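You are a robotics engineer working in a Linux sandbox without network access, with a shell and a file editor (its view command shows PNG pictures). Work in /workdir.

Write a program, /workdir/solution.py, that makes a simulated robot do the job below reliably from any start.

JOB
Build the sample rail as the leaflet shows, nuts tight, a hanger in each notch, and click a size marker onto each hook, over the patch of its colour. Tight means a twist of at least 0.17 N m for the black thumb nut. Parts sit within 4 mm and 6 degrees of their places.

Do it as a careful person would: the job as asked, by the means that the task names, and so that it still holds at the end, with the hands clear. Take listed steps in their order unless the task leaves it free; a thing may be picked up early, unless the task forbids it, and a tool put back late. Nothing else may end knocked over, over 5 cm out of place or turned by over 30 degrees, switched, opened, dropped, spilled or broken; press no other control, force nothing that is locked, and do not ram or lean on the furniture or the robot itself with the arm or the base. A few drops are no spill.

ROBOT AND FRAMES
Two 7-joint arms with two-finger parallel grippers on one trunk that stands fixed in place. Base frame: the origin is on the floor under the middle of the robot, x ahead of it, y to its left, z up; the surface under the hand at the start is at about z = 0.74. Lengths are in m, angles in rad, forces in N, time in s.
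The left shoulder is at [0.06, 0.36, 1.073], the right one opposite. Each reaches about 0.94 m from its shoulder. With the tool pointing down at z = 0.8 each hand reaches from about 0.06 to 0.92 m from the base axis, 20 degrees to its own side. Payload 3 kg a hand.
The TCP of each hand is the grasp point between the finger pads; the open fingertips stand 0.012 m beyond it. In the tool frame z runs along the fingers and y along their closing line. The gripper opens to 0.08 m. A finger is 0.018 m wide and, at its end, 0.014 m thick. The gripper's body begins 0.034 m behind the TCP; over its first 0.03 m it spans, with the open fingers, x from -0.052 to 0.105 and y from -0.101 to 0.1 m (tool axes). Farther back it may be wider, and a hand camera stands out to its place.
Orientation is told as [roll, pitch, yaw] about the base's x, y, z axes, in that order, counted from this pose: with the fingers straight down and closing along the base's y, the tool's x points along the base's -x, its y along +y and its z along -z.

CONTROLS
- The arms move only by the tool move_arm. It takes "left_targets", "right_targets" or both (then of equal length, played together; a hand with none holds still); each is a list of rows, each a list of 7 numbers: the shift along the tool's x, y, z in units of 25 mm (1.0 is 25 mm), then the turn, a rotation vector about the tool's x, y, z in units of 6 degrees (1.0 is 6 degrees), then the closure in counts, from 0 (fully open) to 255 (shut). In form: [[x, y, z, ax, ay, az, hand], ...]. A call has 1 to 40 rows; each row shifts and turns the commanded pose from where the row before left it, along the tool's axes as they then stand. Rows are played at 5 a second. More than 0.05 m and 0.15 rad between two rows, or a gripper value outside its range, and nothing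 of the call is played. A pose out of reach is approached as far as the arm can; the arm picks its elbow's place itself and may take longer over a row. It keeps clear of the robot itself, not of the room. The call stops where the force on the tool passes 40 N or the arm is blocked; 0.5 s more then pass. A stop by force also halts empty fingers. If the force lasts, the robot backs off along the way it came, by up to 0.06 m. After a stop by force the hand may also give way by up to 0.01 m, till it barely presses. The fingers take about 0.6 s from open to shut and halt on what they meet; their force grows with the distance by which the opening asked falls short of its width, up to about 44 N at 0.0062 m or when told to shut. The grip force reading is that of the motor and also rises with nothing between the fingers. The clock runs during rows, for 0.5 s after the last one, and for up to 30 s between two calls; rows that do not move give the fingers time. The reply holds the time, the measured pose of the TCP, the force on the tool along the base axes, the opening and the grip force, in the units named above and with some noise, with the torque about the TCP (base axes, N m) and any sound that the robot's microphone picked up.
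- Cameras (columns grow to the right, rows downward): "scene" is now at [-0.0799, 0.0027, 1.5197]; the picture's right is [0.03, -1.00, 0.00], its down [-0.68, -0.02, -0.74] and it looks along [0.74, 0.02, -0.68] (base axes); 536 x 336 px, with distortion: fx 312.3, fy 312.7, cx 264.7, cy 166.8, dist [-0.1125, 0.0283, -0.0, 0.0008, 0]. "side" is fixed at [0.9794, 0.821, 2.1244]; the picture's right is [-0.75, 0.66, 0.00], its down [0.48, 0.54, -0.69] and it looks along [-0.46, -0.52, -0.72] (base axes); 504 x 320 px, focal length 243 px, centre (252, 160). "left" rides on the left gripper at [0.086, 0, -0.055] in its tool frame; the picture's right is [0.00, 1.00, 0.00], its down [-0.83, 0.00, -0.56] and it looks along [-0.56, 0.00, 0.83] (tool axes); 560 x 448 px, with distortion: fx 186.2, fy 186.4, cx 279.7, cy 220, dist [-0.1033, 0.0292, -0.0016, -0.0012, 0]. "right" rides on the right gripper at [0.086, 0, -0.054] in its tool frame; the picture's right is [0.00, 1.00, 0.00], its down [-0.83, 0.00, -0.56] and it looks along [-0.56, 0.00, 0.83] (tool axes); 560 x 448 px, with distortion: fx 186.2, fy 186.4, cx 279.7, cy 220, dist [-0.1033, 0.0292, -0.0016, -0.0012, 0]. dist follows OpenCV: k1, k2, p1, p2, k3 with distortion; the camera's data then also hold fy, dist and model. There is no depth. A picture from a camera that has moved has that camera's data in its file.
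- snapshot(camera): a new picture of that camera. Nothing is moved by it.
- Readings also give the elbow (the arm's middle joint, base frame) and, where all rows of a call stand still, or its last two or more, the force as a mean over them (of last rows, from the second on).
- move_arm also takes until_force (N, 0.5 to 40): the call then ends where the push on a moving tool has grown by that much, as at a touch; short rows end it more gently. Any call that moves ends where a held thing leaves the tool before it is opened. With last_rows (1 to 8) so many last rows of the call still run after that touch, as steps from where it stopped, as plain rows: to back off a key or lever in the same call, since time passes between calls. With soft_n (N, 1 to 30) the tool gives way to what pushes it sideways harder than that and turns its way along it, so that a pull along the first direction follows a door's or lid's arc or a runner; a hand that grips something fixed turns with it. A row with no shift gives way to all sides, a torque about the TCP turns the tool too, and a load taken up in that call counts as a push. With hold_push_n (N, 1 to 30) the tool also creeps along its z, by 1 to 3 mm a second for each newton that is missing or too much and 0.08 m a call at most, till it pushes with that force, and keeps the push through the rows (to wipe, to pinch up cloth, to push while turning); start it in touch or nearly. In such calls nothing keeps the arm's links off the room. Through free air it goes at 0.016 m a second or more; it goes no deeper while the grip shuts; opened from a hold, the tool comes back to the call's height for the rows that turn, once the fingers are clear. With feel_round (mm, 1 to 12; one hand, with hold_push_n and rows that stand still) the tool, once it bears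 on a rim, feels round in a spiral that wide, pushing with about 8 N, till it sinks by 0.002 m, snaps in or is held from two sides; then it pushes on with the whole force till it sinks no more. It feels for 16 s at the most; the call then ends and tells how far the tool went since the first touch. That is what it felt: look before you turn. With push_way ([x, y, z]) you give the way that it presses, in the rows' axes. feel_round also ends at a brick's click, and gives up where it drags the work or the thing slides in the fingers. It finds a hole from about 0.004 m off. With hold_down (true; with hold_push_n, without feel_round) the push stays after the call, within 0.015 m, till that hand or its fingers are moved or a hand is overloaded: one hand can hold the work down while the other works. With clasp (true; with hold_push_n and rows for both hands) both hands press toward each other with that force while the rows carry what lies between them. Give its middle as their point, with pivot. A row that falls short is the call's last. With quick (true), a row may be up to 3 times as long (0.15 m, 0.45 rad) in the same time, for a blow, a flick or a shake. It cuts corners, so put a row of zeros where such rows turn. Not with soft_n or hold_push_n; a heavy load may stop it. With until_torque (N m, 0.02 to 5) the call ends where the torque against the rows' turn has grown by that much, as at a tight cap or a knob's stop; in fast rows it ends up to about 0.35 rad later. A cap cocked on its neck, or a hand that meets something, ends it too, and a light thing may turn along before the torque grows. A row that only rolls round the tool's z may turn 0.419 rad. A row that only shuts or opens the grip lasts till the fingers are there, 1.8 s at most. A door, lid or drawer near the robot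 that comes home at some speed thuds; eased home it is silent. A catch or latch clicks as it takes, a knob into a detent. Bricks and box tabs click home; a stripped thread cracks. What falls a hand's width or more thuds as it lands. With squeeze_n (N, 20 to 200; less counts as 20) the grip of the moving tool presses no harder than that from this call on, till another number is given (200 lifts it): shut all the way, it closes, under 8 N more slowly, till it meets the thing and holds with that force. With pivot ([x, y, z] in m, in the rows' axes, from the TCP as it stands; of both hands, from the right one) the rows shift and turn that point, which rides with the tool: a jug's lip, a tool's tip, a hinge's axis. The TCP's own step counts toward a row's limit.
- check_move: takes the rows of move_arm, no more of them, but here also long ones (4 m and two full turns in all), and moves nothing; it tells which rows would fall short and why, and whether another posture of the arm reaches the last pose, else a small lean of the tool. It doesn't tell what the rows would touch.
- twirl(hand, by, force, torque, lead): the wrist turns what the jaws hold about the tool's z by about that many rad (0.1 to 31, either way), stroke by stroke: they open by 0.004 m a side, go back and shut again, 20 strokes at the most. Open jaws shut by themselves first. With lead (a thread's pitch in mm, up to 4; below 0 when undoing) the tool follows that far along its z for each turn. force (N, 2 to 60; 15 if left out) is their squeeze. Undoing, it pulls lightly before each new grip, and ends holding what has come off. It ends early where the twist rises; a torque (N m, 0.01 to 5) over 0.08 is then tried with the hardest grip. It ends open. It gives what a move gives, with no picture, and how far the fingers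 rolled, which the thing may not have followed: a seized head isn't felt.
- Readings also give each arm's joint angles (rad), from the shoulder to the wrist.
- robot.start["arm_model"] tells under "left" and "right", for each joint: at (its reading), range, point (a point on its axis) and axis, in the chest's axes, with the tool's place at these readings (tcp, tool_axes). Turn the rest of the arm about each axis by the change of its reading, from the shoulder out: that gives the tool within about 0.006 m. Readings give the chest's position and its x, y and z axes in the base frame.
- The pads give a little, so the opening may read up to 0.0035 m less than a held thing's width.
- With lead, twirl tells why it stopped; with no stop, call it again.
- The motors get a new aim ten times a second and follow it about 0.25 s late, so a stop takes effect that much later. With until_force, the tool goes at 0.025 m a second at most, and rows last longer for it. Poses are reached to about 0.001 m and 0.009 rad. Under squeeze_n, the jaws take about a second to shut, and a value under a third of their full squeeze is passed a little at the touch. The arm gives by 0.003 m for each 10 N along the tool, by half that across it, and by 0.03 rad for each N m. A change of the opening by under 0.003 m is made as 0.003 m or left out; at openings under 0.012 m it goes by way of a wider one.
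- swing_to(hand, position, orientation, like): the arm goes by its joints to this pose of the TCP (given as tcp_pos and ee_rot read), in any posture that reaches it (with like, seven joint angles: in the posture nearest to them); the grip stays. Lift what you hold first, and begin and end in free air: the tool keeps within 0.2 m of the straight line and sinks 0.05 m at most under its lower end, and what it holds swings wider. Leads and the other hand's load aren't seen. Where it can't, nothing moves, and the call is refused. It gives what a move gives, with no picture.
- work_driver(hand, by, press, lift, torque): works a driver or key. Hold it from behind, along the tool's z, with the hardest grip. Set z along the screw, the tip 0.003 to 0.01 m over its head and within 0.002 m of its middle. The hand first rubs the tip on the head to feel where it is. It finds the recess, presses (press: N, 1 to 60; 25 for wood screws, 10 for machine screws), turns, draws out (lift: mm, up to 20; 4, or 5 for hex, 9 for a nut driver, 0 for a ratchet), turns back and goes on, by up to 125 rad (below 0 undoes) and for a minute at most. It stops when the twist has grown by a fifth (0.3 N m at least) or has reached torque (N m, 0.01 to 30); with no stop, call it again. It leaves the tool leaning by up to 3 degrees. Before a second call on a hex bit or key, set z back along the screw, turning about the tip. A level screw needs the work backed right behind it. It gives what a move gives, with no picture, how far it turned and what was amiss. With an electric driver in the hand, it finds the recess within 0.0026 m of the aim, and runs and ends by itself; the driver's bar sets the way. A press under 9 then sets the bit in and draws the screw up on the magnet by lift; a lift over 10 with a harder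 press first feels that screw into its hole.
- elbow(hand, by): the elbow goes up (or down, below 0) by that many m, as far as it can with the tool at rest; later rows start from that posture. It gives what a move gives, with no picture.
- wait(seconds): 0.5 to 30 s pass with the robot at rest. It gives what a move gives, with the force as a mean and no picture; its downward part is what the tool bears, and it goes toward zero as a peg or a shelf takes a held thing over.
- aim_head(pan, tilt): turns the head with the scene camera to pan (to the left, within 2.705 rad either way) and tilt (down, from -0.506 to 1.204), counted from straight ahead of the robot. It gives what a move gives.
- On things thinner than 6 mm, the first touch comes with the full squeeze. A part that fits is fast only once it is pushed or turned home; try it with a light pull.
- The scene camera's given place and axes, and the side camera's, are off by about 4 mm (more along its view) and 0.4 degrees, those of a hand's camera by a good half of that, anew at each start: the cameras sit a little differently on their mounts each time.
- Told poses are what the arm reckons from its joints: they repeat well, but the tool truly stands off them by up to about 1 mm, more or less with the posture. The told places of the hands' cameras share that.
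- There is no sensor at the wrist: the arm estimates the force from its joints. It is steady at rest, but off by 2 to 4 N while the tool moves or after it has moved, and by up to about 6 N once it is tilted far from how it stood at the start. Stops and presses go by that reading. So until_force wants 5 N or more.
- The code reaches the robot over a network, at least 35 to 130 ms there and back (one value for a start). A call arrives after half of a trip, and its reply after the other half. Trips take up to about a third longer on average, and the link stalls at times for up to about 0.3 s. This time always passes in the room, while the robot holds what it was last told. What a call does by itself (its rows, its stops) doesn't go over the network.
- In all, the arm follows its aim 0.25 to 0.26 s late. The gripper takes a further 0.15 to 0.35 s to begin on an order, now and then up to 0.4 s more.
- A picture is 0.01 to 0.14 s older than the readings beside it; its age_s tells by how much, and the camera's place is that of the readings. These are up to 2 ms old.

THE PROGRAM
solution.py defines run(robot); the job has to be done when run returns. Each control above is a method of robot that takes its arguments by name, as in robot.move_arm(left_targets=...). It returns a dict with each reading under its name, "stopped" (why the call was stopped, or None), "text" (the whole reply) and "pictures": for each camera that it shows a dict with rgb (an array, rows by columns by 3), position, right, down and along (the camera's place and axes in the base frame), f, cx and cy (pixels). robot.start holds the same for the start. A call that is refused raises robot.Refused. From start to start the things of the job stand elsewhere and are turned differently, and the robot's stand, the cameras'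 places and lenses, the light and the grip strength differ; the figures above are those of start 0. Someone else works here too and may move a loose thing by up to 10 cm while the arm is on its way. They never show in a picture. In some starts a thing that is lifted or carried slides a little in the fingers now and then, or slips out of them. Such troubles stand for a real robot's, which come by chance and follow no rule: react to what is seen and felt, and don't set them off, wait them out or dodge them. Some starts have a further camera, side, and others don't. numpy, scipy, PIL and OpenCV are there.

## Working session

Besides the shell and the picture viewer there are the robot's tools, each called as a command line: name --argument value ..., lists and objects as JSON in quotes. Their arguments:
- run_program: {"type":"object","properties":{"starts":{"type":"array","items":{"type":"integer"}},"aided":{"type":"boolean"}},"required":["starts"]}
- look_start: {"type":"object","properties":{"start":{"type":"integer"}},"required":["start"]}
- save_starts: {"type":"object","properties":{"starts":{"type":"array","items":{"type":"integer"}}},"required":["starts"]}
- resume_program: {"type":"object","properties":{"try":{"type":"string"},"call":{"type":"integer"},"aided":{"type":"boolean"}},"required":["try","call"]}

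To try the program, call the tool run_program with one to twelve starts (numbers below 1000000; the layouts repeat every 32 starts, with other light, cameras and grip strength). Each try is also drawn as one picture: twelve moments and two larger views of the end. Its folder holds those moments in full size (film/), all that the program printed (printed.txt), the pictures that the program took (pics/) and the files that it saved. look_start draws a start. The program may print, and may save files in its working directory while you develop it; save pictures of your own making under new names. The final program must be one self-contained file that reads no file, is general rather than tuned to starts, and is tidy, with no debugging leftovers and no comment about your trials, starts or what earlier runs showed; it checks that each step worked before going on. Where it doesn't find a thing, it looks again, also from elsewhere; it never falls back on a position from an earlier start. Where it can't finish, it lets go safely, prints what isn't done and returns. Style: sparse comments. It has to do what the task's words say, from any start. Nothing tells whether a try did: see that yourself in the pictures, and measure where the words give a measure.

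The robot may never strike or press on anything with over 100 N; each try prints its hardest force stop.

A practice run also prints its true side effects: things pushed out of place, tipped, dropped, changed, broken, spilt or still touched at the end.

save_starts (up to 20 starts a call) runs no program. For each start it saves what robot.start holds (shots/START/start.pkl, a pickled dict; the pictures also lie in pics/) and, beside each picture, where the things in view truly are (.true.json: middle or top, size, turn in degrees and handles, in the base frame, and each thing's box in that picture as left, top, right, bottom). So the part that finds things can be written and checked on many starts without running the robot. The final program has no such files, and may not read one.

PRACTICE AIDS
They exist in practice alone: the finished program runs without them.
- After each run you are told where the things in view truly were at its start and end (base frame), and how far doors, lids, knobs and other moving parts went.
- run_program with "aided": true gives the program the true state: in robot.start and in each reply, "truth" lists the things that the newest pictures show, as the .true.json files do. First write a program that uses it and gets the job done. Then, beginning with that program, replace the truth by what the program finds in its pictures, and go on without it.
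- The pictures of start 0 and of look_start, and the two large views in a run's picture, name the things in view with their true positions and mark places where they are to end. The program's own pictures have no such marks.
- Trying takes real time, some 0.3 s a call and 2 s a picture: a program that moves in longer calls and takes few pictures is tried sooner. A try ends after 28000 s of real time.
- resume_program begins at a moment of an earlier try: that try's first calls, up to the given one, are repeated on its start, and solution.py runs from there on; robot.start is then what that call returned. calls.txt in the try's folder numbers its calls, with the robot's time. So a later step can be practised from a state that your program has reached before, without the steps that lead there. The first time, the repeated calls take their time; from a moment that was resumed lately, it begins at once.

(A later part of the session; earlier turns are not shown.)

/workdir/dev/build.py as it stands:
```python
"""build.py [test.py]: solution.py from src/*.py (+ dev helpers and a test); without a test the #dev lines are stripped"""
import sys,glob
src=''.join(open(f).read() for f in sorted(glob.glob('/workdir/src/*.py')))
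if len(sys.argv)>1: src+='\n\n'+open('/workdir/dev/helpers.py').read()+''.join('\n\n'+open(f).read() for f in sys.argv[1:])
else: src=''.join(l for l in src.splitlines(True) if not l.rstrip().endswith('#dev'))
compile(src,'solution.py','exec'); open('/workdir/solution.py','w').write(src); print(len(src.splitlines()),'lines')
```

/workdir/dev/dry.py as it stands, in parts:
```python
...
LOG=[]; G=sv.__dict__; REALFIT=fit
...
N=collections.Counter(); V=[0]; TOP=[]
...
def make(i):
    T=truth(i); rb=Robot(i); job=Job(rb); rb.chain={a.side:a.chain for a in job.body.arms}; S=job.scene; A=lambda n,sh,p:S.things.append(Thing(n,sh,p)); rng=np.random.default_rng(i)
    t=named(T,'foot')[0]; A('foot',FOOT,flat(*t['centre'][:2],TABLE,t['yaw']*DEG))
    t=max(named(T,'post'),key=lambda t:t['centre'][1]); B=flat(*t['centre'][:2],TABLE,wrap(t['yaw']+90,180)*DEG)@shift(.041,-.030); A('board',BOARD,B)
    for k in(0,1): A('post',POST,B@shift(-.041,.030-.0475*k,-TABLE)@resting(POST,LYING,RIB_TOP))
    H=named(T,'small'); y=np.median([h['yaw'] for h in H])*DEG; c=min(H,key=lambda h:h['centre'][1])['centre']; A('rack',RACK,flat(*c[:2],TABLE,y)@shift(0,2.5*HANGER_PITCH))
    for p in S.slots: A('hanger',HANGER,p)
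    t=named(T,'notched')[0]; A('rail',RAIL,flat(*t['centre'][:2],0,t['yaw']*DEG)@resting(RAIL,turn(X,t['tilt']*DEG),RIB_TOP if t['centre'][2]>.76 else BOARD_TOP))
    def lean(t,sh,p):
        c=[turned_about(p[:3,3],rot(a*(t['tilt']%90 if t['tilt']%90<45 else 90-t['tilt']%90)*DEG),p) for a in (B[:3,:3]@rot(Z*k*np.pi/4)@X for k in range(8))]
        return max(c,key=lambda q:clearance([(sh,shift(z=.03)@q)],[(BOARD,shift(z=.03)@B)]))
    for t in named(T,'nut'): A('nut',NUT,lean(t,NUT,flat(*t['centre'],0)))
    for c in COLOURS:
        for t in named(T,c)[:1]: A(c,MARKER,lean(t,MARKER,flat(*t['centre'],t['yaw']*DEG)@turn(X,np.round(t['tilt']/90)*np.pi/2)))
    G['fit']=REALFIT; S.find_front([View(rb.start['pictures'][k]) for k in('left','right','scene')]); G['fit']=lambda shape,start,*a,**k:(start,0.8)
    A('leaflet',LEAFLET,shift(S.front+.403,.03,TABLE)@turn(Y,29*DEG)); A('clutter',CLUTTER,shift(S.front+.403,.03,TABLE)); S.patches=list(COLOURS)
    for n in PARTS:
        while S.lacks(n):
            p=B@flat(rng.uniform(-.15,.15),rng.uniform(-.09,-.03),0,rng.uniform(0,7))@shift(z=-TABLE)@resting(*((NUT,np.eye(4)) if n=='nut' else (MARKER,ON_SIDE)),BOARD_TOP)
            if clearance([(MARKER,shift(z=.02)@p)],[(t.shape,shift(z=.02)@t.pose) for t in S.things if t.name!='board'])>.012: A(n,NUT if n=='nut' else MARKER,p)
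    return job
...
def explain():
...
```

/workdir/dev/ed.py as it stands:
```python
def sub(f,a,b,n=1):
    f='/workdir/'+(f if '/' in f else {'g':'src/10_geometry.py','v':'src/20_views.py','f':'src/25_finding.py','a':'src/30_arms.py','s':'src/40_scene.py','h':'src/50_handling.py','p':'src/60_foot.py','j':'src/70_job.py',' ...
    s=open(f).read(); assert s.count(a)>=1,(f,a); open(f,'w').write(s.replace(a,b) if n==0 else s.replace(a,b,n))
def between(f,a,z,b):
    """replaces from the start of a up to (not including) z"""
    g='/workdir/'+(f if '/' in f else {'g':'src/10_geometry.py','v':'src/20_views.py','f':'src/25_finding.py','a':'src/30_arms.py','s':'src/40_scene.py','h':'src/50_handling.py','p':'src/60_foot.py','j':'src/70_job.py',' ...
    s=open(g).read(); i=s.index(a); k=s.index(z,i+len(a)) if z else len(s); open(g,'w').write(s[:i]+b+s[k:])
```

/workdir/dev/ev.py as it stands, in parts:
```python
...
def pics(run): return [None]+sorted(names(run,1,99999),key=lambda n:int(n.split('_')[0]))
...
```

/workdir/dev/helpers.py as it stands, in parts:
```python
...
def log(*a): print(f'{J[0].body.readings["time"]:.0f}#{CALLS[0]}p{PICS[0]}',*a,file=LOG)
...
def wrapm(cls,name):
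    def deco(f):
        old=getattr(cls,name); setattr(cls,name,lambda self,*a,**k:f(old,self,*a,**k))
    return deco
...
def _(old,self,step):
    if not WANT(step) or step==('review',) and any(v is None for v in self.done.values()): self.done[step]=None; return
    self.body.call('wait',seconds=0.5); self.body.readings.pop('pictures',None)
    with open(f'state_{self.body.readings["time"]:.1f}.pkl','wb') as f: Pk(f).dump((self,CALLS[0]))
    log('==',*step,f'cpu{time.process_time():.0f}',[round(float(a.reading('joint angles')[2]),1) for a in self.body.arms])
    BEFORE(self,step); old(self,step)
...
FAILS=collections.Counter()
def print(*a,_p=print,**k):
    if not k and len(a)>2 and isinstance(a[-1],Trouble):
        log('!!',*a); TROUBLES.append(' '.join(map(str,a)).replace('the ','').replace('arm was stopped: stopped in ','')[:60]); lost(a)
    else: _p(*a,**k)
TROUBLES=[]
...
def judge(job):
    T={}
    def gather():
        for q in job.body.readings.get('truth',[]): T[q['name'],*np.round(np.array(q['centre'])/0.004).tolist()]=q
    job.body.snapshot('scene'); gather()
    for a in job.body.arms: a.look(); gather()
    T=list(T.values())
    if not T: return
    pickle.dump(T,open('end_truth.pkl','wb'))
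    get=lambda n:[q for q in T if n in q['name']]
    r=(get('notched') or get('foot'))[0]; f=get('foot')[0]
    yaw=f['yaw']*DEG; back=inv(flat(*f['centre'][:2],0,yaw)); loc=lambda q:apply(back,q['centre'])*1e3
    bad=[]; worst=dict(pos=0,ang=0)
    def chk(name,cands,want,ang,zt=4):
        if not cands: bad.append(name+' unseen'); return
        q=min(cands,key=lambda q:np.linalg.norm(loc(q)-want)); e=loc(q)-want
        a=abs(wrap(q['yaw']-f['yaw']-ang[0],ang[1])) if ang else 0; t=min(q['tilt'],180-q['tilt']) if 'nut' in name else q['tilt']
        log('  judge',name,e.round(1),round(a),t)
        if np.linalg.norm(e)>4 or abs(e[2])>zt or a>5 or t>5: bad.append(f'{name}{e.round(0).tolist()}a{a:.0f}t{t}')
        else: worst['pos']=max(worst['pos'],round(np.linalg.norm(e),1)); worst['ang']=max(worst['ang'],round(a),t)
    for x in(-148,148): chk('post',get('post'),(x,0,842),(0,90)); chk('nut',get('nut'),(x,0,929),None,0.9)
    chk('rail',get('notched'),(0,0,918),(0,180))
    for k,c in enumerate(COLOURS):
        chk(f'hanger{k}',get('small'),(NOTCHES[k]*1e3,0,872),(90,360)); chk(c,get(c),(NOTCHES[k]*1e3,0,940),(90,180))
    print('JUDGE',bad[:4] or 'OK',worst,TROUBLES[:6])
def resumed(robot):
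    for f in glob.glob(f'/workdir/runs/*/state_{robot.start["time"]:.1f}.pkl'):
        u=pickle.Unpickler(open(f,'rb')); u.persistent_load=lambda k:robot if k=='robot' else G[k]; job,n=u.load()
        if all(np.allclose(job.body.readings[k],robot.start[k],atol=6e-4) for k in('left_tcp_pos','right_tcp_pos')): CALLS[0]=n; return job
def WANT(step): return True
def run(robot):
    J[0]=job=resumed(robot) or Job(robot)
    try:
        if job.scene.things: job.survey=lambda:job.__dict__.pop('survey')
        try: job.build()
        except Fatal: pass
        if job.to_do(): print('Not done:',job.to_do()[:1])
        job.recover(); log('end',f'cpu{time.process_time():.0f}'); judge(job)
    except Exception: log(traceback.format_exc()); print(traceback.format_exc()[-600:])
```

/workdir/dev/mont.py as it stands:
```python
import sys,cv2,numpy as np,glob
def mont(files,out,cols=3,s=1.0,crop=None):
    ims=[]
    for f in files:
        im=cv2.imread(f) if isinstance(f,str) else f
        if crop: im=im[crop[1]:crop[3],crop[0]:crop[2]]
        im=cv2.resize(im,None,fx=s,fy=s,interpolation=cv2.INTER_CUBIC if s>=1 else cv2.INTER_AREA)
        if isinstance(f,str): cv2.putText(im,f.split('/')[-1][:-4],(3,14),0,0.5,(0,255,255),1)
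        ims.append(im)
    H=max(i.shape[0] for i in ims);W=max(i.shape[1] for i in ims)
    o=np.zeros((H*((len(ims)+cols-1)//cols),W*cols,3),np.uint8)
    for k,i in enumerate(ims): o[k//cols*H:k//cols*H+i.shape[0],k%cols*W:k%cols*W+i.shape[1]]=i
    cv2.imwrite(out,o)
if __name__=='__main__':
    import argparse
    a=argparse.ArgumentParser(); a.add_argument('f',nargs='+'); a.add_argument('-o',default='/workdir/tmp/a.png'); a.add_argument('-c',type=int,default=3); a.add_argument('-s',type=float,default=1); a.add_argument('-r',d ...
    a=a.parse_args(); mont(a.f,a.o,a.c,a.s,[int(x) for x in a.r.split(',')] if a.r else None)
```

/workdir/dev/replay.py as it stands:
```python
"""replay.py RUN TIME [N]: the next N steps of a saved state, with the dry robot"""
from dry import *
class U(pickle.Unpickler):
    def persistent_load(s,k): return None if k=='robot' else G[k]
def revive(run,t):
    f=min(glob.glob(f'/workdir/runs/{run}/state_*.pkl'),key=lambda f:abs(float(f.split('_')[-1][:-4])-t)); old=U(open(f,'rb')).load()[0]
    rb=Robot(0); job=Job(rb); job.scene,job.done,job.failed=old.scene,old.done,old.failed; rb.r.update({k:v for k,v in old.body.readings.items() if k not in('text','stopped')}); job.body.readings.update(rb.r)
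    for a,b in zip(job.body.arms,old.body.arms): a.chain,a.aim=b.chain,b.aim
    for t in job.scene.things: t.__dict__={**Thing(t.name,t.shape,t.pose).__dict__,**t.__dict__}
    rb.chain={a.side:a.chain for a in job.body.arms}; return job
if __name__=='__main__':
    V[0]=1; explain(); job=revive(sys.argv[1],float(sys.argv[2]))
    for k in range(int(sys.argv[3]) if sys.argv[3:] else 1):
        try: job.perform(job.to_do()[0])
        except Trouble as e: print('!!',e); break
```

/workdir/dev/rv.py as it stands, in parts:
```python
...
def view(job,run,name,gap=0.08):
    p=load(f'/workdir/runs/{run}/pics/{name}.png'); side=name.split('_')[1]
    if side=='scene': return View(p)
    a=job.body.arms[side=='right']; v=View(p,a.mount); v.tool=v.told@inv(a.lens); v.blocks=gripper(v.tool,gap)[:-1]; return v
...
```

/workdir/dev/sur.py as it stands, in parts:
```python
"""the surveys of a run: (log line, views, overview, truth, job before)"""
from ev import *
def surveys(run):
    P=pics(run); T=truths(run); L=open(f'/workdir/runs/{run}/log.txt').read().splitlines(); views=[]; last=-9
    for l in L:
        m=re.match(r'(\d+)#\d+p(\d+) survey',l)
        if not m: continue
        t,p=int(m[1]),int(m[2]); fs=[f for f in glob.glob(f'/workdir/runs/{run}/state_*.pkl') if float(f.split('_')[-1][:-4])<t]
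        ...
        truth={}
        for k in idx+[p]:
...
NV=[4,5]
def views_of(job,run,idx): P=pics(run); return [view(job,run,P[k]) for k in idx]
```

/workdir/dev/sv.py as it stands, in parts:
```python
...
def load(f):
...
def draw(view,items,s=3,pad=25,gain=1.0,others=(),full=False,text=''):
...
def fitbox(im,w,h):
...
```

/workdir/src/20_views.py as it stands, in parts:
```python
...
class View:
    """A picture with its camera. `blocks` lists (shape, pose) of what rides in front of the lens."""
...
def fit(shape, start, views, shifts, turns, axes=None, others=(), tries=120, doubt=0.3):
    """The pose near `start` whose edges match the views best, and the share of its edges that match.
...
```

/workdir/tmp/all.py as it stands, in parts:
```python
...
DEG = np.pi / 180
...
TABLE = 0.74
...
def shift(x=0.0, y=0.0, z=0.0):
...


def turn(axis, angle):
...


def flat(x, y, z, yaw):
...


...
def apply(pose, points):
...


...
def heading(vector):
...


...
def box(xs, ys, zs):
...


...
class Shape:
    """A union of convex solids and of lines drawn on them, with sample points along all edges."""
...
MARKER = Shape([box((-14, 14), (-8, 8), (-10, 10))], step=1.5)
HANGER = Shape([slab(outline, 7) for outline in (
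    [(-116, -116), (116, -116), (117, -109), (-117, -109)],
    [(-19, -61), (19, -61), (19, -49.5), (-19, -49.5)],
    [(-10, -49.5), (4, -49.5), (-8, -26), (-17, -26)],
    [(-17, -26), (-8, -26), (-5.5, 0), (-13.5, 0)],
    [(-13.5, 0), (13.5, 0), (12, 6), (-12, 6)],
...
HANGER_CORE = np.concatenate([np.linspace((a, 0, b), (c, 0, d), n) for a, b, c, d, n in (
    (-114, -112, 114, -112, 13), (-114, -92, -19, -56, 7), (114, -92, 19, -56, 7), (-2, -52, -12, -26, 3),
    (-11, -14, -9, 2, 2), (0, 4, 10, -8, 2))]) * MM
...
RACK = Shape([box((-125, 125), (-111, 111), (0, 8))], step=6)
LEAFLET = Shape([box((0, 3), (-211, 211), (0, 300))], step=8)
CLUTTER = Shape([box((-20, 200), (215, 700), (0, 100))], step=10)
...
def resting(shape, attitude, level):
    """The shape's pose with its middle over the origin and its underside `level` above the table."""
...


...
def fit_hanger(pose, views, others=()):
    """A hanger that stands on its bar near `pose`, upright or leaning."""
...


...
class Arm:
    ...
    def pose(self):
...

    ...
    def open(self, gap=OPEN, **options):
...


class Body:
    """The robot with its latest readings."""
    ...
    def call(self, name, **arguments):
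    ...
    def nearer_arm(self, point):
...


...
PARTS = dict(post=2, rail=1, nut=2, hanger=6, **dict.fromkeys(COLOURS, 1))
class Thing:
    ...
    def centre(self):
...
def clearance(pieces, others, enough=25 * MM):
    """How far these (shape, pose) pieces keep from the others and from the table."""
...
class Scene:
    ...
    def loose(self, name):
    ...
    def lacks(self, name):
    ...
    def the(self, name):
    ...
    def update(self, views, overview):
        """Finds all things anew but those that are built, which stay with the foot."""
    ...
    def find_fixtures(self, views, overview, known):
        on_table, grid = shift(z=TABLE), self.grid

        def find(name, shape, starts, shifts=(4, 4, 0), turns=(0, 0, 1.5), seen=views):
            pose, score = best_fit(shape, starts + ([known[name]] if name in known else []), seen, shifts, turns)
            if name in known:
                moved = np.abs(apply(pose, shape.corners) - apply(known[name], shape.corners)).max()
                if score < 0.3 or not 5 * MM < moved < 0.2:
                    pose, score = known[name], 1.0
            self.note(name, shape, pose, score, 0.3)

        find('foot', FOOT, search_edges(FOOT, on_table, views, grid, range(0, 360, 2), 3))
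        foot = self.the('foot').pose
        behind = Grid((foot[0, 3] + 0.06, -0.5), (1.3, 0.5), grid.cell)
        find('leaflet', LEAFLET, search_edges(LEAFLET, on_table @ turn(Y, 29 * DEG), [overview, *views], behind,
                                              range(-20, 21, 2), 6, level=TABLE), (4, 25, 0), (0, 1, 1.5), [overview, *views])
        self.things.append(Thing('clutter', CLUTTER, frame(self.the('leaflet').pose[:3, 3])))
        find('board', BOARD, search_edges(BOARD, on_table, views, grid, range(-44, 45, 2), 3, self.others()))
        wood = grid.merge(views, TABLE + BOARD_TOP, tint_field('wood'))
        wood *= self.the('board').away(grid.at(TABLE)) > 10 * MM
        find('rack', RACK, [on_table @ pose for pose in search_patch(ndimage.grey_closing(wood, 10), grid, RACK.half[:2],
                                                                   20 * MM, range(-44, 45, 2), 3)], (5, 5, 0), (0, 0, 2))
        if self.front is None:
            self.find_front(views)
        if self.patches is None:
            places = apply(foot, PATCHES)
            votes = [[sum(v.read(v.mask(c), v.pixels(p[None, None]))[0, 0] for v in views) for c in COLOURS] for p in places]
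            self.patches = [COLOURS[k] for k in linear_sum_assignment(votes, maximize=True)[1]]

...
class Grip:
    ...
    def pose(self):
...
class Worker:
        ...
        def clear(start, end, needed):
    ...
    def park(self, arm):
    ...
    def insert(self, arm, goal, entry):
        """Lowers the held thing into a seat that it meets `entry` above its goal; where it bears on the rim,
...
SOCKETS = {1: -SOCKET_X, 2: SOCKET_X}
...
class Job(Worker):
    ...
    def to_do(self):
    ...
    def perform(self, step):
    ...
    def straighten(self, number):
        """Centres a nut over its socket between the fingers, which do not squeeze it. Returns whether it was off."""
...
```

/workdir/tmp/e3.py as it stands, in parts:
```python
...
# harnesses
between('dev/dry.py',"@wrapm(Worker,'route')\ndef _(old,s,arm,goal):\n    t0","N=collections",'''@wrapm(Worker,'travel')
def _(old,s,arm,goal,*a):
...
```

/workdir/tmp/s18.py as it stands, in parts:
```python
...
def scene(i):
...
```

```bash
cd /workdir && cat > tmp/t1.py <<'EOF'
import sys; sys.path.insert(0,'/workdir/dev')
from sur import *
out={}
for s,t0 in ((164,870),(170,1588),(180,1208),(182,892)):
    run=f'020_start{s}'; L=[x for x in surveys(run) if x[0]>t0][:2]
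    for t,l,job,idx,p,truth in L:
        V=views_of(job,run,idx); S=job.scene; c=time.process_time()
        S.update(V,View(load(f'/workdir/runs/{run}/pics/{pics(run)[p]}.png') if 0 else view(job,run,pics(run)[p]).__dict__ and None) if 0 else view(job,run,pics(run)[p]))
        H=[h for h in S.loose('hanger') if not h.stands]
        print(s,t,len(V),'lacks',[n for n in PARTS if S.lacks(n)],[(np.round(h.centre*1e3),round(heading(h.pose[:3,0])/DEG),round(np.arccos(h.pose[2,2])/DEG)) for h in H],[(q['centre'],q['yaw'],q['tilt']) for q in truth if 'small' in q['name'] and q['tilt']>12],f'cpu{time.process_time()-c:.0f}')
        out[s]=[(x.name,x.pose,x.built) for x in S.things if x.name=='hanger' and not x.built]
        if H: break
pickle.dump(out,open('/workdir/tmp/fallen.pkl','wb'))
EOF
cat dev/rv.py | head -30; python tmp/t1.py
```

```text
"""a run's saved state and pictures, offline"""
from sv import *
import __main__,builtins
class U(pickle.Unpickler):
    def persistent_load(s,k): return None if k=='robot' else globals()[k]
def state(run,t=None):
    fs=sorted(glob.glob(f'/workdir/runs/{run}/state_*.pkl'),key=lambda f:float(f.split('_')[-1][:-4]))
    f=fs[-1] if t is None else min(fs,key=lambda f:abs(float(f.split('_')[-1][:-4])-t))
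    return U(open(f,'rb')).load()[0]
def view(job,run,name,gap=0.08):
    p=load(f'/workdir/runs/{run}/pics/{name}.png'); side=name.split('_')[1]
    if side=='scene': return View(p)
    a=job.body.arms[side=='right']; v=View(p,a.mount); v.tool=v.told@inv(a.lens); v.blocks=gripper(v.tool,gap)[:-1]; return v
def names(run,a,b): return [f.split('/')[-1][:-4] for f in sorted(glob.glob(f'/workdir/runs/{run}/pics/*.png')) if a<=int(f.split('/')[-1].split('_')[0])<=b]
164 895 4 lacks [] [] [] cpu15
164 934 4 lacks [] [] [] cpu15
170 1617 4 lacks [] [(array([720., 282., 823.]), 3, 20)] [([0.719, 0.283, 0.824], 3.0, 20)] cpu21
180 1235 4 lacks [] [(array([699., 266., 754.]), 93, 89)] [([0.698, 0.267, 0.752], 93.0, 90)] cpu21
182 921 4 lacks [] [] [] cpu22
182 950 9 lacks [] [] [] cpu35
```

```bash
cd /workdir && cat > tmp/t1.py <<'EOF'
import sys; sys.path.insert(0,'/workdir/dev')
from sur import *
for s,t0 in ((164,870),(182,892)):
    run=f'020_start{s}'; L=[x for x in surveys(run) if x[0]>t0][:1]
    for t,l,job,idx,p,truth in L:
        V=views_of(job,run,idx); S=job.scene; c=time.process_time()
        S.update(V,view(job,run,pics(run)[p]))
        print([round(fit_hanger(x,V)[1],2) for x in S.slots])
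        print(s,t,[(np.round(h.centre*1e3),round(heading(h.pose[:3,0])/DEG),round(np.arccos(h.pose[2,2])/DEG)) for h in S.loose('hanger')],[(q['centre'],q['yaw'],q['tilt']) for q in truth if 'small' in q['name']])
        ims=[fitbox(draw(v,[(HANGER,h.pose) for h in S.loose('hanger')],2),560,448) for v in V[:2]]
        for k,im in enumerate(ims): cv2.imwrite(f'/workdir/tmp/f{s}{k}.png',im)
EOF
python tmp/t1.py; python dev/mont.py tmp/f1640.png tmp/f1641.png tmp/f1820.png tmp/f1821.png -c 2
```

```text
[np.float64(0.19), np.float64(0.23), np.float64(0.6), np.float64(0.59), np.float64(0.55), np.float64(0.59)]
164 895 [(array([778., 268., 812.]), 19, 9), (array([745., 361., 812.]), 19, 0), (array([768., 293., 812.]), 19, 0), (array([756., 327., 812.]), 19, 0)] [([0.745, 0.36, 0.812], 19.0, 0), ([0.757, 0.326, 0.812], 19.0, 0), ([0.768, 0.292, 0.812], 19.0, 0), ([0.779, 0.268, 0.812], 19.0, 9), ([0.65, -0.07, 0.872], -170.0, 0), ([0.658, -0.109, 0.872], -170.0, 0)]
[np.float64(0.15), np.float64(0.15), np.float64(0.15), np.float64(0.2), np.float64(0.64), np.float64(0.57)]
182 921 [(array([711., 534., 813.]), 16, 1), (array([702., 569., 813.]), 16, 1), (array([733., 354., 813.]), 91, 4)] [([0.7, 0.567, 0.812], 16.0, 0), ([0.709, 0.533, 0.812], 16.0, 0), ([0.733, 0.354, 0.812], 91.0, 4), ([0.651, 0.114, 0.872], -170.0, 0), ([0.659, 0.075, 0.872], -170.0, 0), ([0.665, 0.036, 0.872], -170.0, 0)]
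```

View /workdir/tmp/a.png

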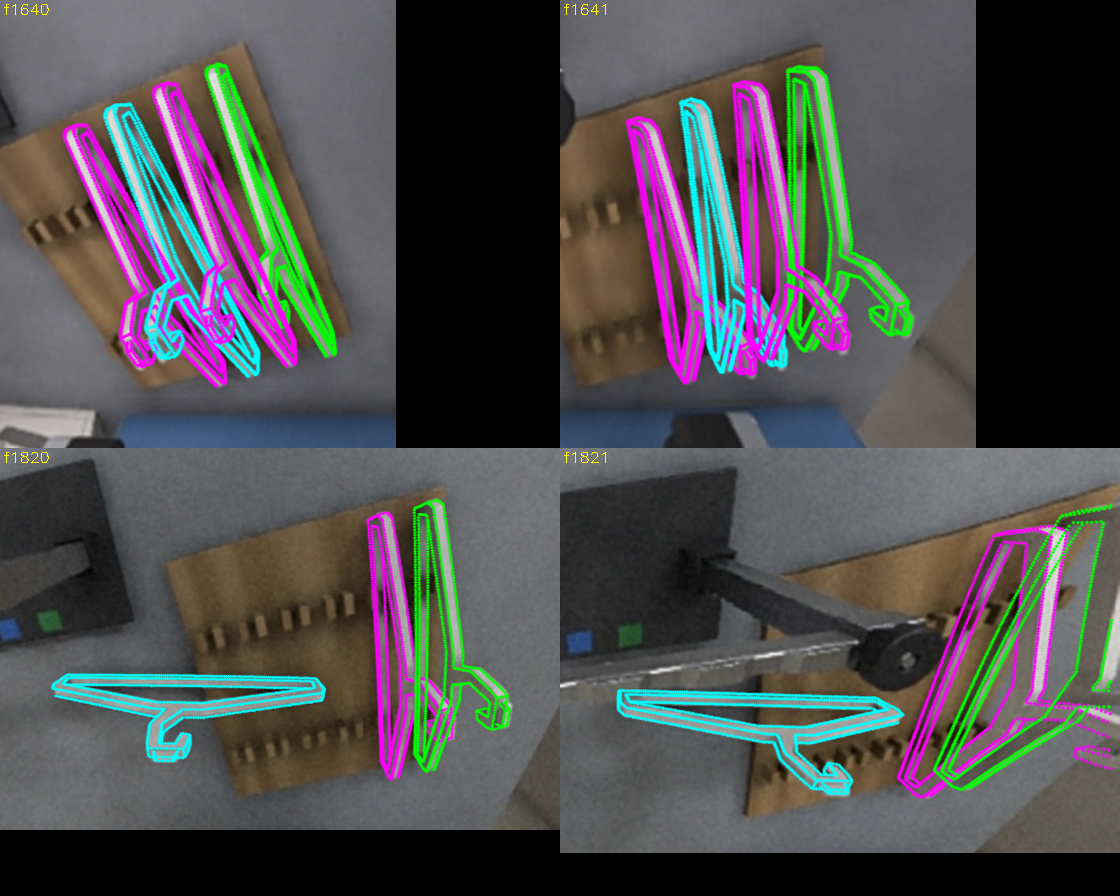

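```bash
cd /workdir && cat > tmp/t2.py <<'EOF'
import sys; sys.path.insert(0,'/workdir/dev')
from sur import *
run='020_start182'; t,l,job,idx,p,truth=[x for x in surveys(run) if x[0]>892][0]
V=views_of(job,run,idx); R=job.scene.the('rack').pose
best=[]
for x0 in (50,55,60):
  for hx in (3,5,7):
    for h in (20,24,28):
      for a,b in ((4.5,8.5),(4.5,10.5),(5.5,11.5)):
        P=Shape([box((s*x0-hx,s*x0+hx),(y+q*a,y+q*b),(8,h)) for s in(-1,1) for y in (np.arange(3)-2.5)*36 for q in(-1,1)])
        T,sc=fit(P,R,V[:2],(1,1,0),(0,0,.3),tries=8); best.append((sc,x0,hx,h,a,b,P,T))
best.sort(key=lambda b:-b[0]); print([b[:6] for b in best[:6]]); P,T=best[0][6:]
for k in(0,1): cv2.imwrite(f'/workdir/tmp/f{k}.png',fitbox(draw(V[k],[(P,T)],5,gain=1.4),600,500))
EOF
python tmp/t2.py; python dev/mont.py tmp/f0.png tmp/f1.png -c 2
```

```text
[(np.float64(0.453189237316354), 60, 7, 24, 4.5, 10.5), (np.float64(0.45192064815794514), 60, 7, 28, 4.5, 10.5), (np.float64(0.4486732131233843), 60, 5, 28, 4.5, 10.5), (np.float64(0.44038408305151333), 60, 5, 24, 4.5, 10.5), (np.float64(0.4373705062198914), 60, 7, 20, 4.5, 10.5), (np.float64(0.43619761158322656), 60, 5, 24, 4.5, 8.5)]
```

View /workdir/tmp/a.png

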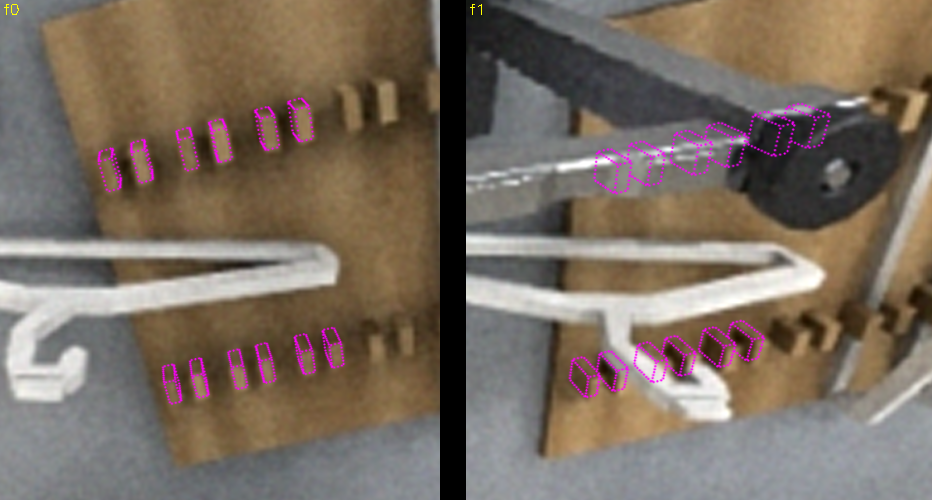

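```bash
cd /workdir && cat > tmp/e4.py <<'EOF'
import sys; sys.path.insert(0,'/workdir/dev')
from ed import *
sub('g','LEAFLET = ','PEGS = Shape([box((x - 6, x + 6), (-100, 100), (8, 26)) for x in (-60, 60)], step=6)\nLEAFLET = ')
sub('s','''        if self.front is None:
            self.find_front''','''        self.things.append(Thing('pegs', PEGS, self.the('rack').pose))
        if self.front is None:
            self.find_front''')
sub('dev/dry.py',"    for p in S.slots: A(","    A('pegs',PEGS,S.the('rack').pose)\n    for p in S.slots: A(")
EOF
python tmp/e4.py; cat > dev/mc.py <<'EOF'
"""mc.py RUN TIME SEEDS...: fallen hangers in a saved state"""
from replay import *
def drop(S,h,rng):
    others=S.others(h)
    for _ in range(999):
        xy=np.array([rng.uniform(S.front+.06,.86),rng.uniform(.0,.55)]); A=flat(0,0,0,rng.uniform(0,7))@turn(X,rng.choice([-1,1])*np.pi/2); best=None
        for a,b in itertools.product([0,*rng.uniform(-15,15,6)],[0,*rng.uniform(-50,50,8)]):
            p=shift(*xy)@resting(HANGER,A@turn(Z,0)@turn(X,b*DEG)@turn(Z,a*DEG),0.0)
            for z in np.arange(0,.032,.002):
                if clearance([(HANGER,shift(z=z+1e-4)@p)],others,.001)>=0:
                    c=apply(shift(z=z)@p,HANGER_CORE.mean(0))[2]
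                    if best is None or c<best[0]: best=(c,shift(z=z)@p)
                    break
            if best and best[0]<TABLE+.005: break
        if best: return best[1]
if __name__=='__main__':
  V[0]='v' in sys.argv; explain() if V[0] else 0
  for seed in [int(a) for a in sys.argv[3:] if a!='v']:
    job=revive(sys.argv[1],float(sys.argv[2])); S=job.scene; rng=np.random.default_rng(seed); N.clear(); job.failed=[]
    if not any(t.name=='pegs' for t in S.things): S.things.append(Thing('pegs',PEGS,S.the('rack').pose))
    h=min(S.loose('hanger'),key=lambda t:t.centre[1]); h.pose=drop(S,h,rng); job.fetch=lambda *a:(h,job.body.nearer_arm(h.centre)); d=f'{np.round(h.centre*1e3)} yaw{heading(h.pose[:3,0])/DEG:.0f} tilt{np.arccos(h.pose[2,2])/DEG:.0f}'; t0=time.process_time()
    for a in job.body.arms: job.park(a)
    G0=[]; old=job.grasp; job.grasp=lambda arm,g,*a:(G0.append(f'{arm.side[0]}{np.round(g.point*1e3)}{np.round(g.axis,1)}t{g.tilt/DEG:.0f}'),old(arm,g,*a))
    try: job.perform(job.to_do()[0]); r='ok'
    except Trouble as e: r=f'!! {e}'
    print(seed,d,r,*G0,f'cpu{time.process_time()-t0:.0f}',LOG[:1],flush=True); LOG.clear()
EOF
sed -i 's/    for a,b in zip(job.body.arms,old.body.arms): a.chain,a.aim=b.chain,b.aim/    for a,b in zip(job.body.arms,old.body.arms): a.chain,a.aim=b.chain,b.aim/' dev/replay.py
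grep "==" runs/020_start180/log.txt | cut -c1-40 | sed -n 8,14p; export OMP_NUM_THREADS=1; (timeout 500 python dev/mc.py 020_start180 1190 0 1 2 3 4 5 6 7 > tmp/o1.txt 2>&1 &  timeout 500 python dev/mc.py 020_start182 870 10 11 12 13 14 15 16 17 > tmp/o2.txt 2>&1; wait); cat tmp/o1.txt tmp/o2.txt | cut -c1-220
```

```text
706#310p67 == nut 2 cpu70 [0.3, 0.2]
780#350p78 == nut 2 cpu84 [0.2, 0.0]
824#378p85 == tight nut 2 cpu87 [0.4, 0.
1013#395p88 == hanger 0 cpu87 [0.4, -0.1
1056#419p93 == hanger 1 cpu90 [0.4, -0.1
1098#442p98 == hanger 2 cpu92 [0.3, -0.1
1138#466p103 == hanger 3 cpu94 [0.4, -0.
0 [768. 148. 750.] yaw16 tilt90 !! no grip on the hanger will do cpu2 []
1 [737. 523. 780.] yaw59 tilt94 ok l[ -40.    0. -112.][-0. -0. -1.]t0 r[0. 0. 0.][0. 1. 0.]t0 cpu21 []
2 [674. 164. 776.] yaw-33 tilt72 ok r[ -70.    0. -112.][-0. -0. -1.]t40 l[0. 0. 0.][-0. -1. -0.]t0 cpu31 ['unreach right [ 0.486 -0.293  1.1  ] -0.25']
3 [629. 130. 777.] yaw-39 tilt68 ok l[-85.   0. -79.][ 0.3 -0.  -0.9]t-20 r[0. 0. 0.][0. 1. 0.]t0 cpu22 []
4 [846. 281. 768.] yaw32 tilt90 ok l[  40.    0. -112.][-0. -0. -1.]t0 r[0. 0. 0.][0. 1. 0.]t0 cpu22 []
5 [811. 444. 787.] yaw-146 tilt124 ok l[ 55.   0. -68.][0.3 0.  0.9]t0 r[0. 0. 0.][-0. -1. -0.]t0 cpu22 []
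6 [822. 238. 754.] yaw-109 tilt98 ok l[   0.    0. -112.][-0. -0. -1.]t20 r[0. 0. 0.][-0. -1. -0.]t0 cpu21 []
7 [765. 493. 770.] yaw-49 tilt90 ok l[ -70.    0. -112.][-0. -0. -1.]t0 r[0. 0. 0.][0. 1. 0.]t0 cpu21 []
10 [849. 114. 760.] yaw-29 tilt98 !! no grip on the hanger will do cpu1 []
11 [814. 302. 744.] yaw33 tilt90 ok l[   0.    0. -112.][0. 0. 1.]t0 r[0. 0. 0.][-0. -1. -0.]t-10 cpu24 []
12 [671. 521. 770.] yaw76 tilt90 ok l[ -40.    0. -112.][0. 0. 1.]t0 r[0. 0. 0.][-0. -1. -0.]t-10 cpu25 []
13 [826. 470. 816.] yaw-44 tilt52 ok l[0. 0. 0.][0. 1. 0.]t-10 cpu8 []
14 [817. 199. 744.] yaw-78 tilt90 ok l[ 55.   0. -68.][-0.3 -0.  -0.9]t20 r[0. 0. 0.][-0. -1. -0.]t-10 cpu31 []
15 [782. 449. 770.] yaw138 tilt90 ok l[   0.    0. -112.][-0. -0. -1.]t0 r[0. 0. 0.][-0. -1. -0.]t-10 cpu24 []
16 [751. 237. 754.] yaw38 tilt90 ok l[  40.    0. -112.][-0. -0. -1.]t20 r[0. 0. 0.][-0. -1. -0.]t-10 cpu35 []
17 [821.  89. 744.] yaw-136 tilt90 !! no grip on the hanger will do cpu1 []
```

```bash
cd /workdir && for s in 173 185 187 162 177 190 160; do echo $s $(grep -m1 "== review" runs/020_start$s/log.txt | cut -c1-30) $(grep -E "judge (nut|rail)" runs/020_start$s/log.txt | cut -d' ' -f4- | tr '\n' ' '); done
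cat > tmp/e5.py <<'EOF'
import sys; sys.path.insert(0,'/workdir/dev')
from ed import *
sub('d',"CALLS[0]=n; return job","""CALLS[0]=n; patch(job); return job
def patch(job):
    for a in job.body.arms: a.__dict__.setdefault('opening',.08*(1-a.__dict__.get('closure',0)/255))
    S=job.scene
    if S.things and not any(t.name=='pegs' for t in S.things): S.things.append(Thing('pegs',PEGS,S.the('rack').pose))""")
sub('d',"        if job.scene.things: job.survey","        if job.scene.things and not RESURVEY[0]: job.survey")
sub('d',"def WANT(step)","""RESURVEY=[0]; FORCE={}; COUNT=[None]; RNG=[]
@wrapm(Worker,'take')
def _(old,self,arm,g,*a):
    if not RNG: RNG.append(np.random.default_rng(int(abs(self.scene.the('foot').home[1,3])*1e6)))
    kind='marker' if g.thing.shape is MARKER else g.thing.name; step=self.to_do()[0]; COUNT[0]=None
    old(self,arm,g,*a)
    if not FAILS[step] and RNG[0].random()<FORCE.get(kind,0): COUNT[0]=int(RNG[0].integers(2,34))
@wrapm(Arm,'play')
def _(old,self,poses,**k):
    if COUNT[0] is None or not self.held or k: return old(self,poses,**k)
    if COUNT[0]>=len(poses): COUNT[0]-=len(poses); return old(self,poses)
    n,COUNT[0]=COUNT[0],None; call=Body.call
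    def dropping(b,name,**kw):
        for r in kw[self.side+'_targets'][n:]: r[6]=int(255*(1-(self.grip.width+.012)/.08))
        return call(b,name,**kw)
    Body.call=dropping
    try: old(self,(poses+poses[-1:]*3)[:n+4])
    finally: Body.call=call
    self.opening=0.0; old(self,[self.aim]*2); log('  forced'); return 'forced: left the tool'
def WANT(step)""")
EOF
python tmp/e5.py; python dev/build.py tests/all.py && python dev/smoke.py 40 2>&1 | tail -4 | cut -c1-200
```

```text
173 judge nut [-144.9 -169.7 -175. ] 0 0 judge nut [-440.9 -169.7 -175. ] 0 0 judge rail [-233.1 -66.5 -153. ] 83 0
185 1588#736p160 == review cpu124 judge nut [-0.2 -2.3 0. ] 0 1 judge nut [ 1.5 -1.6 0. ] 0 1 judge rail [ 0.2 -3. 0. ] 0 1
187 1739#854p182 == review cpu147 judge nut [ 1. -2.5 -0. ] 0 1 judge nut [-0.5 -3.8 -0. ] 0 1 judge rail [ 0. -4.1 -0. ] 0 1
162 1572#729p169 == review cpu151 judge nut [-0.2 0.8 0. ] 0 0 judge nut [0.2 0.2 0. ] 0 0 judge rail [0. 0. 0.] 0 0
177 judge nut [-0.2 -2.3 0. ] 0 1 judge nut [-1.5 -1.8 0. ] 0 1 judge rail [ 0.2 -3. 0. ] 0 1
190 judge nut [-0. 1.4 -0. ] 0 0 judge nut [ 0. -0.4 -0. ] 0 0 judge rail [ 1. 0. -0.] 0 0
160 judge nut [-189.8 -142.8 -175. ] 0 0 judge nut [-485.8 -142.8 -175. ] 0 0 judge rail [-198.4 -56.3 -169. ] 84 180
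2178 lines
    raise Trouble(f'{name} was refused: {refusal}') from refusal
<run_path>.Trouble: move_arm was refused: enough
```

```bash
cd /workdir && cat > tmp/e6.py <<'EOF'
import sys; sys.path.insert(0,'/workdir/dev')
from ed import *
sub('d',"    if not WANT(step) or step==('review',) and any(v is None for v in self.done.values()): self.done[step]=None; return\n",
"""    if step==('review',) and any(v is None for v in self.done.values()):
        if all(self.done['nut',n] for n in SOCKETS): [self.straighten(n) for n in(1,2,1,2)]
        self.done[step]=None; return
    if not WANT(step): self.done[step]=None; return
""")
sub('d',"TROUBLES[:6])","len(TROUBLES),[t for t in TROUBLES if 'left' not in t][-3:])")
EOF
python tmp/e6.py; echo "FORCE.update(hanger=0.35)" > tests/force.py; python dev/build.py tests/force.py && python dev/smoke.py 40 2>&1 | tail -3 | cut -c1-200
```

```text
2181 lines
<run_path>.Trouble: move_arm was refused: enough
```

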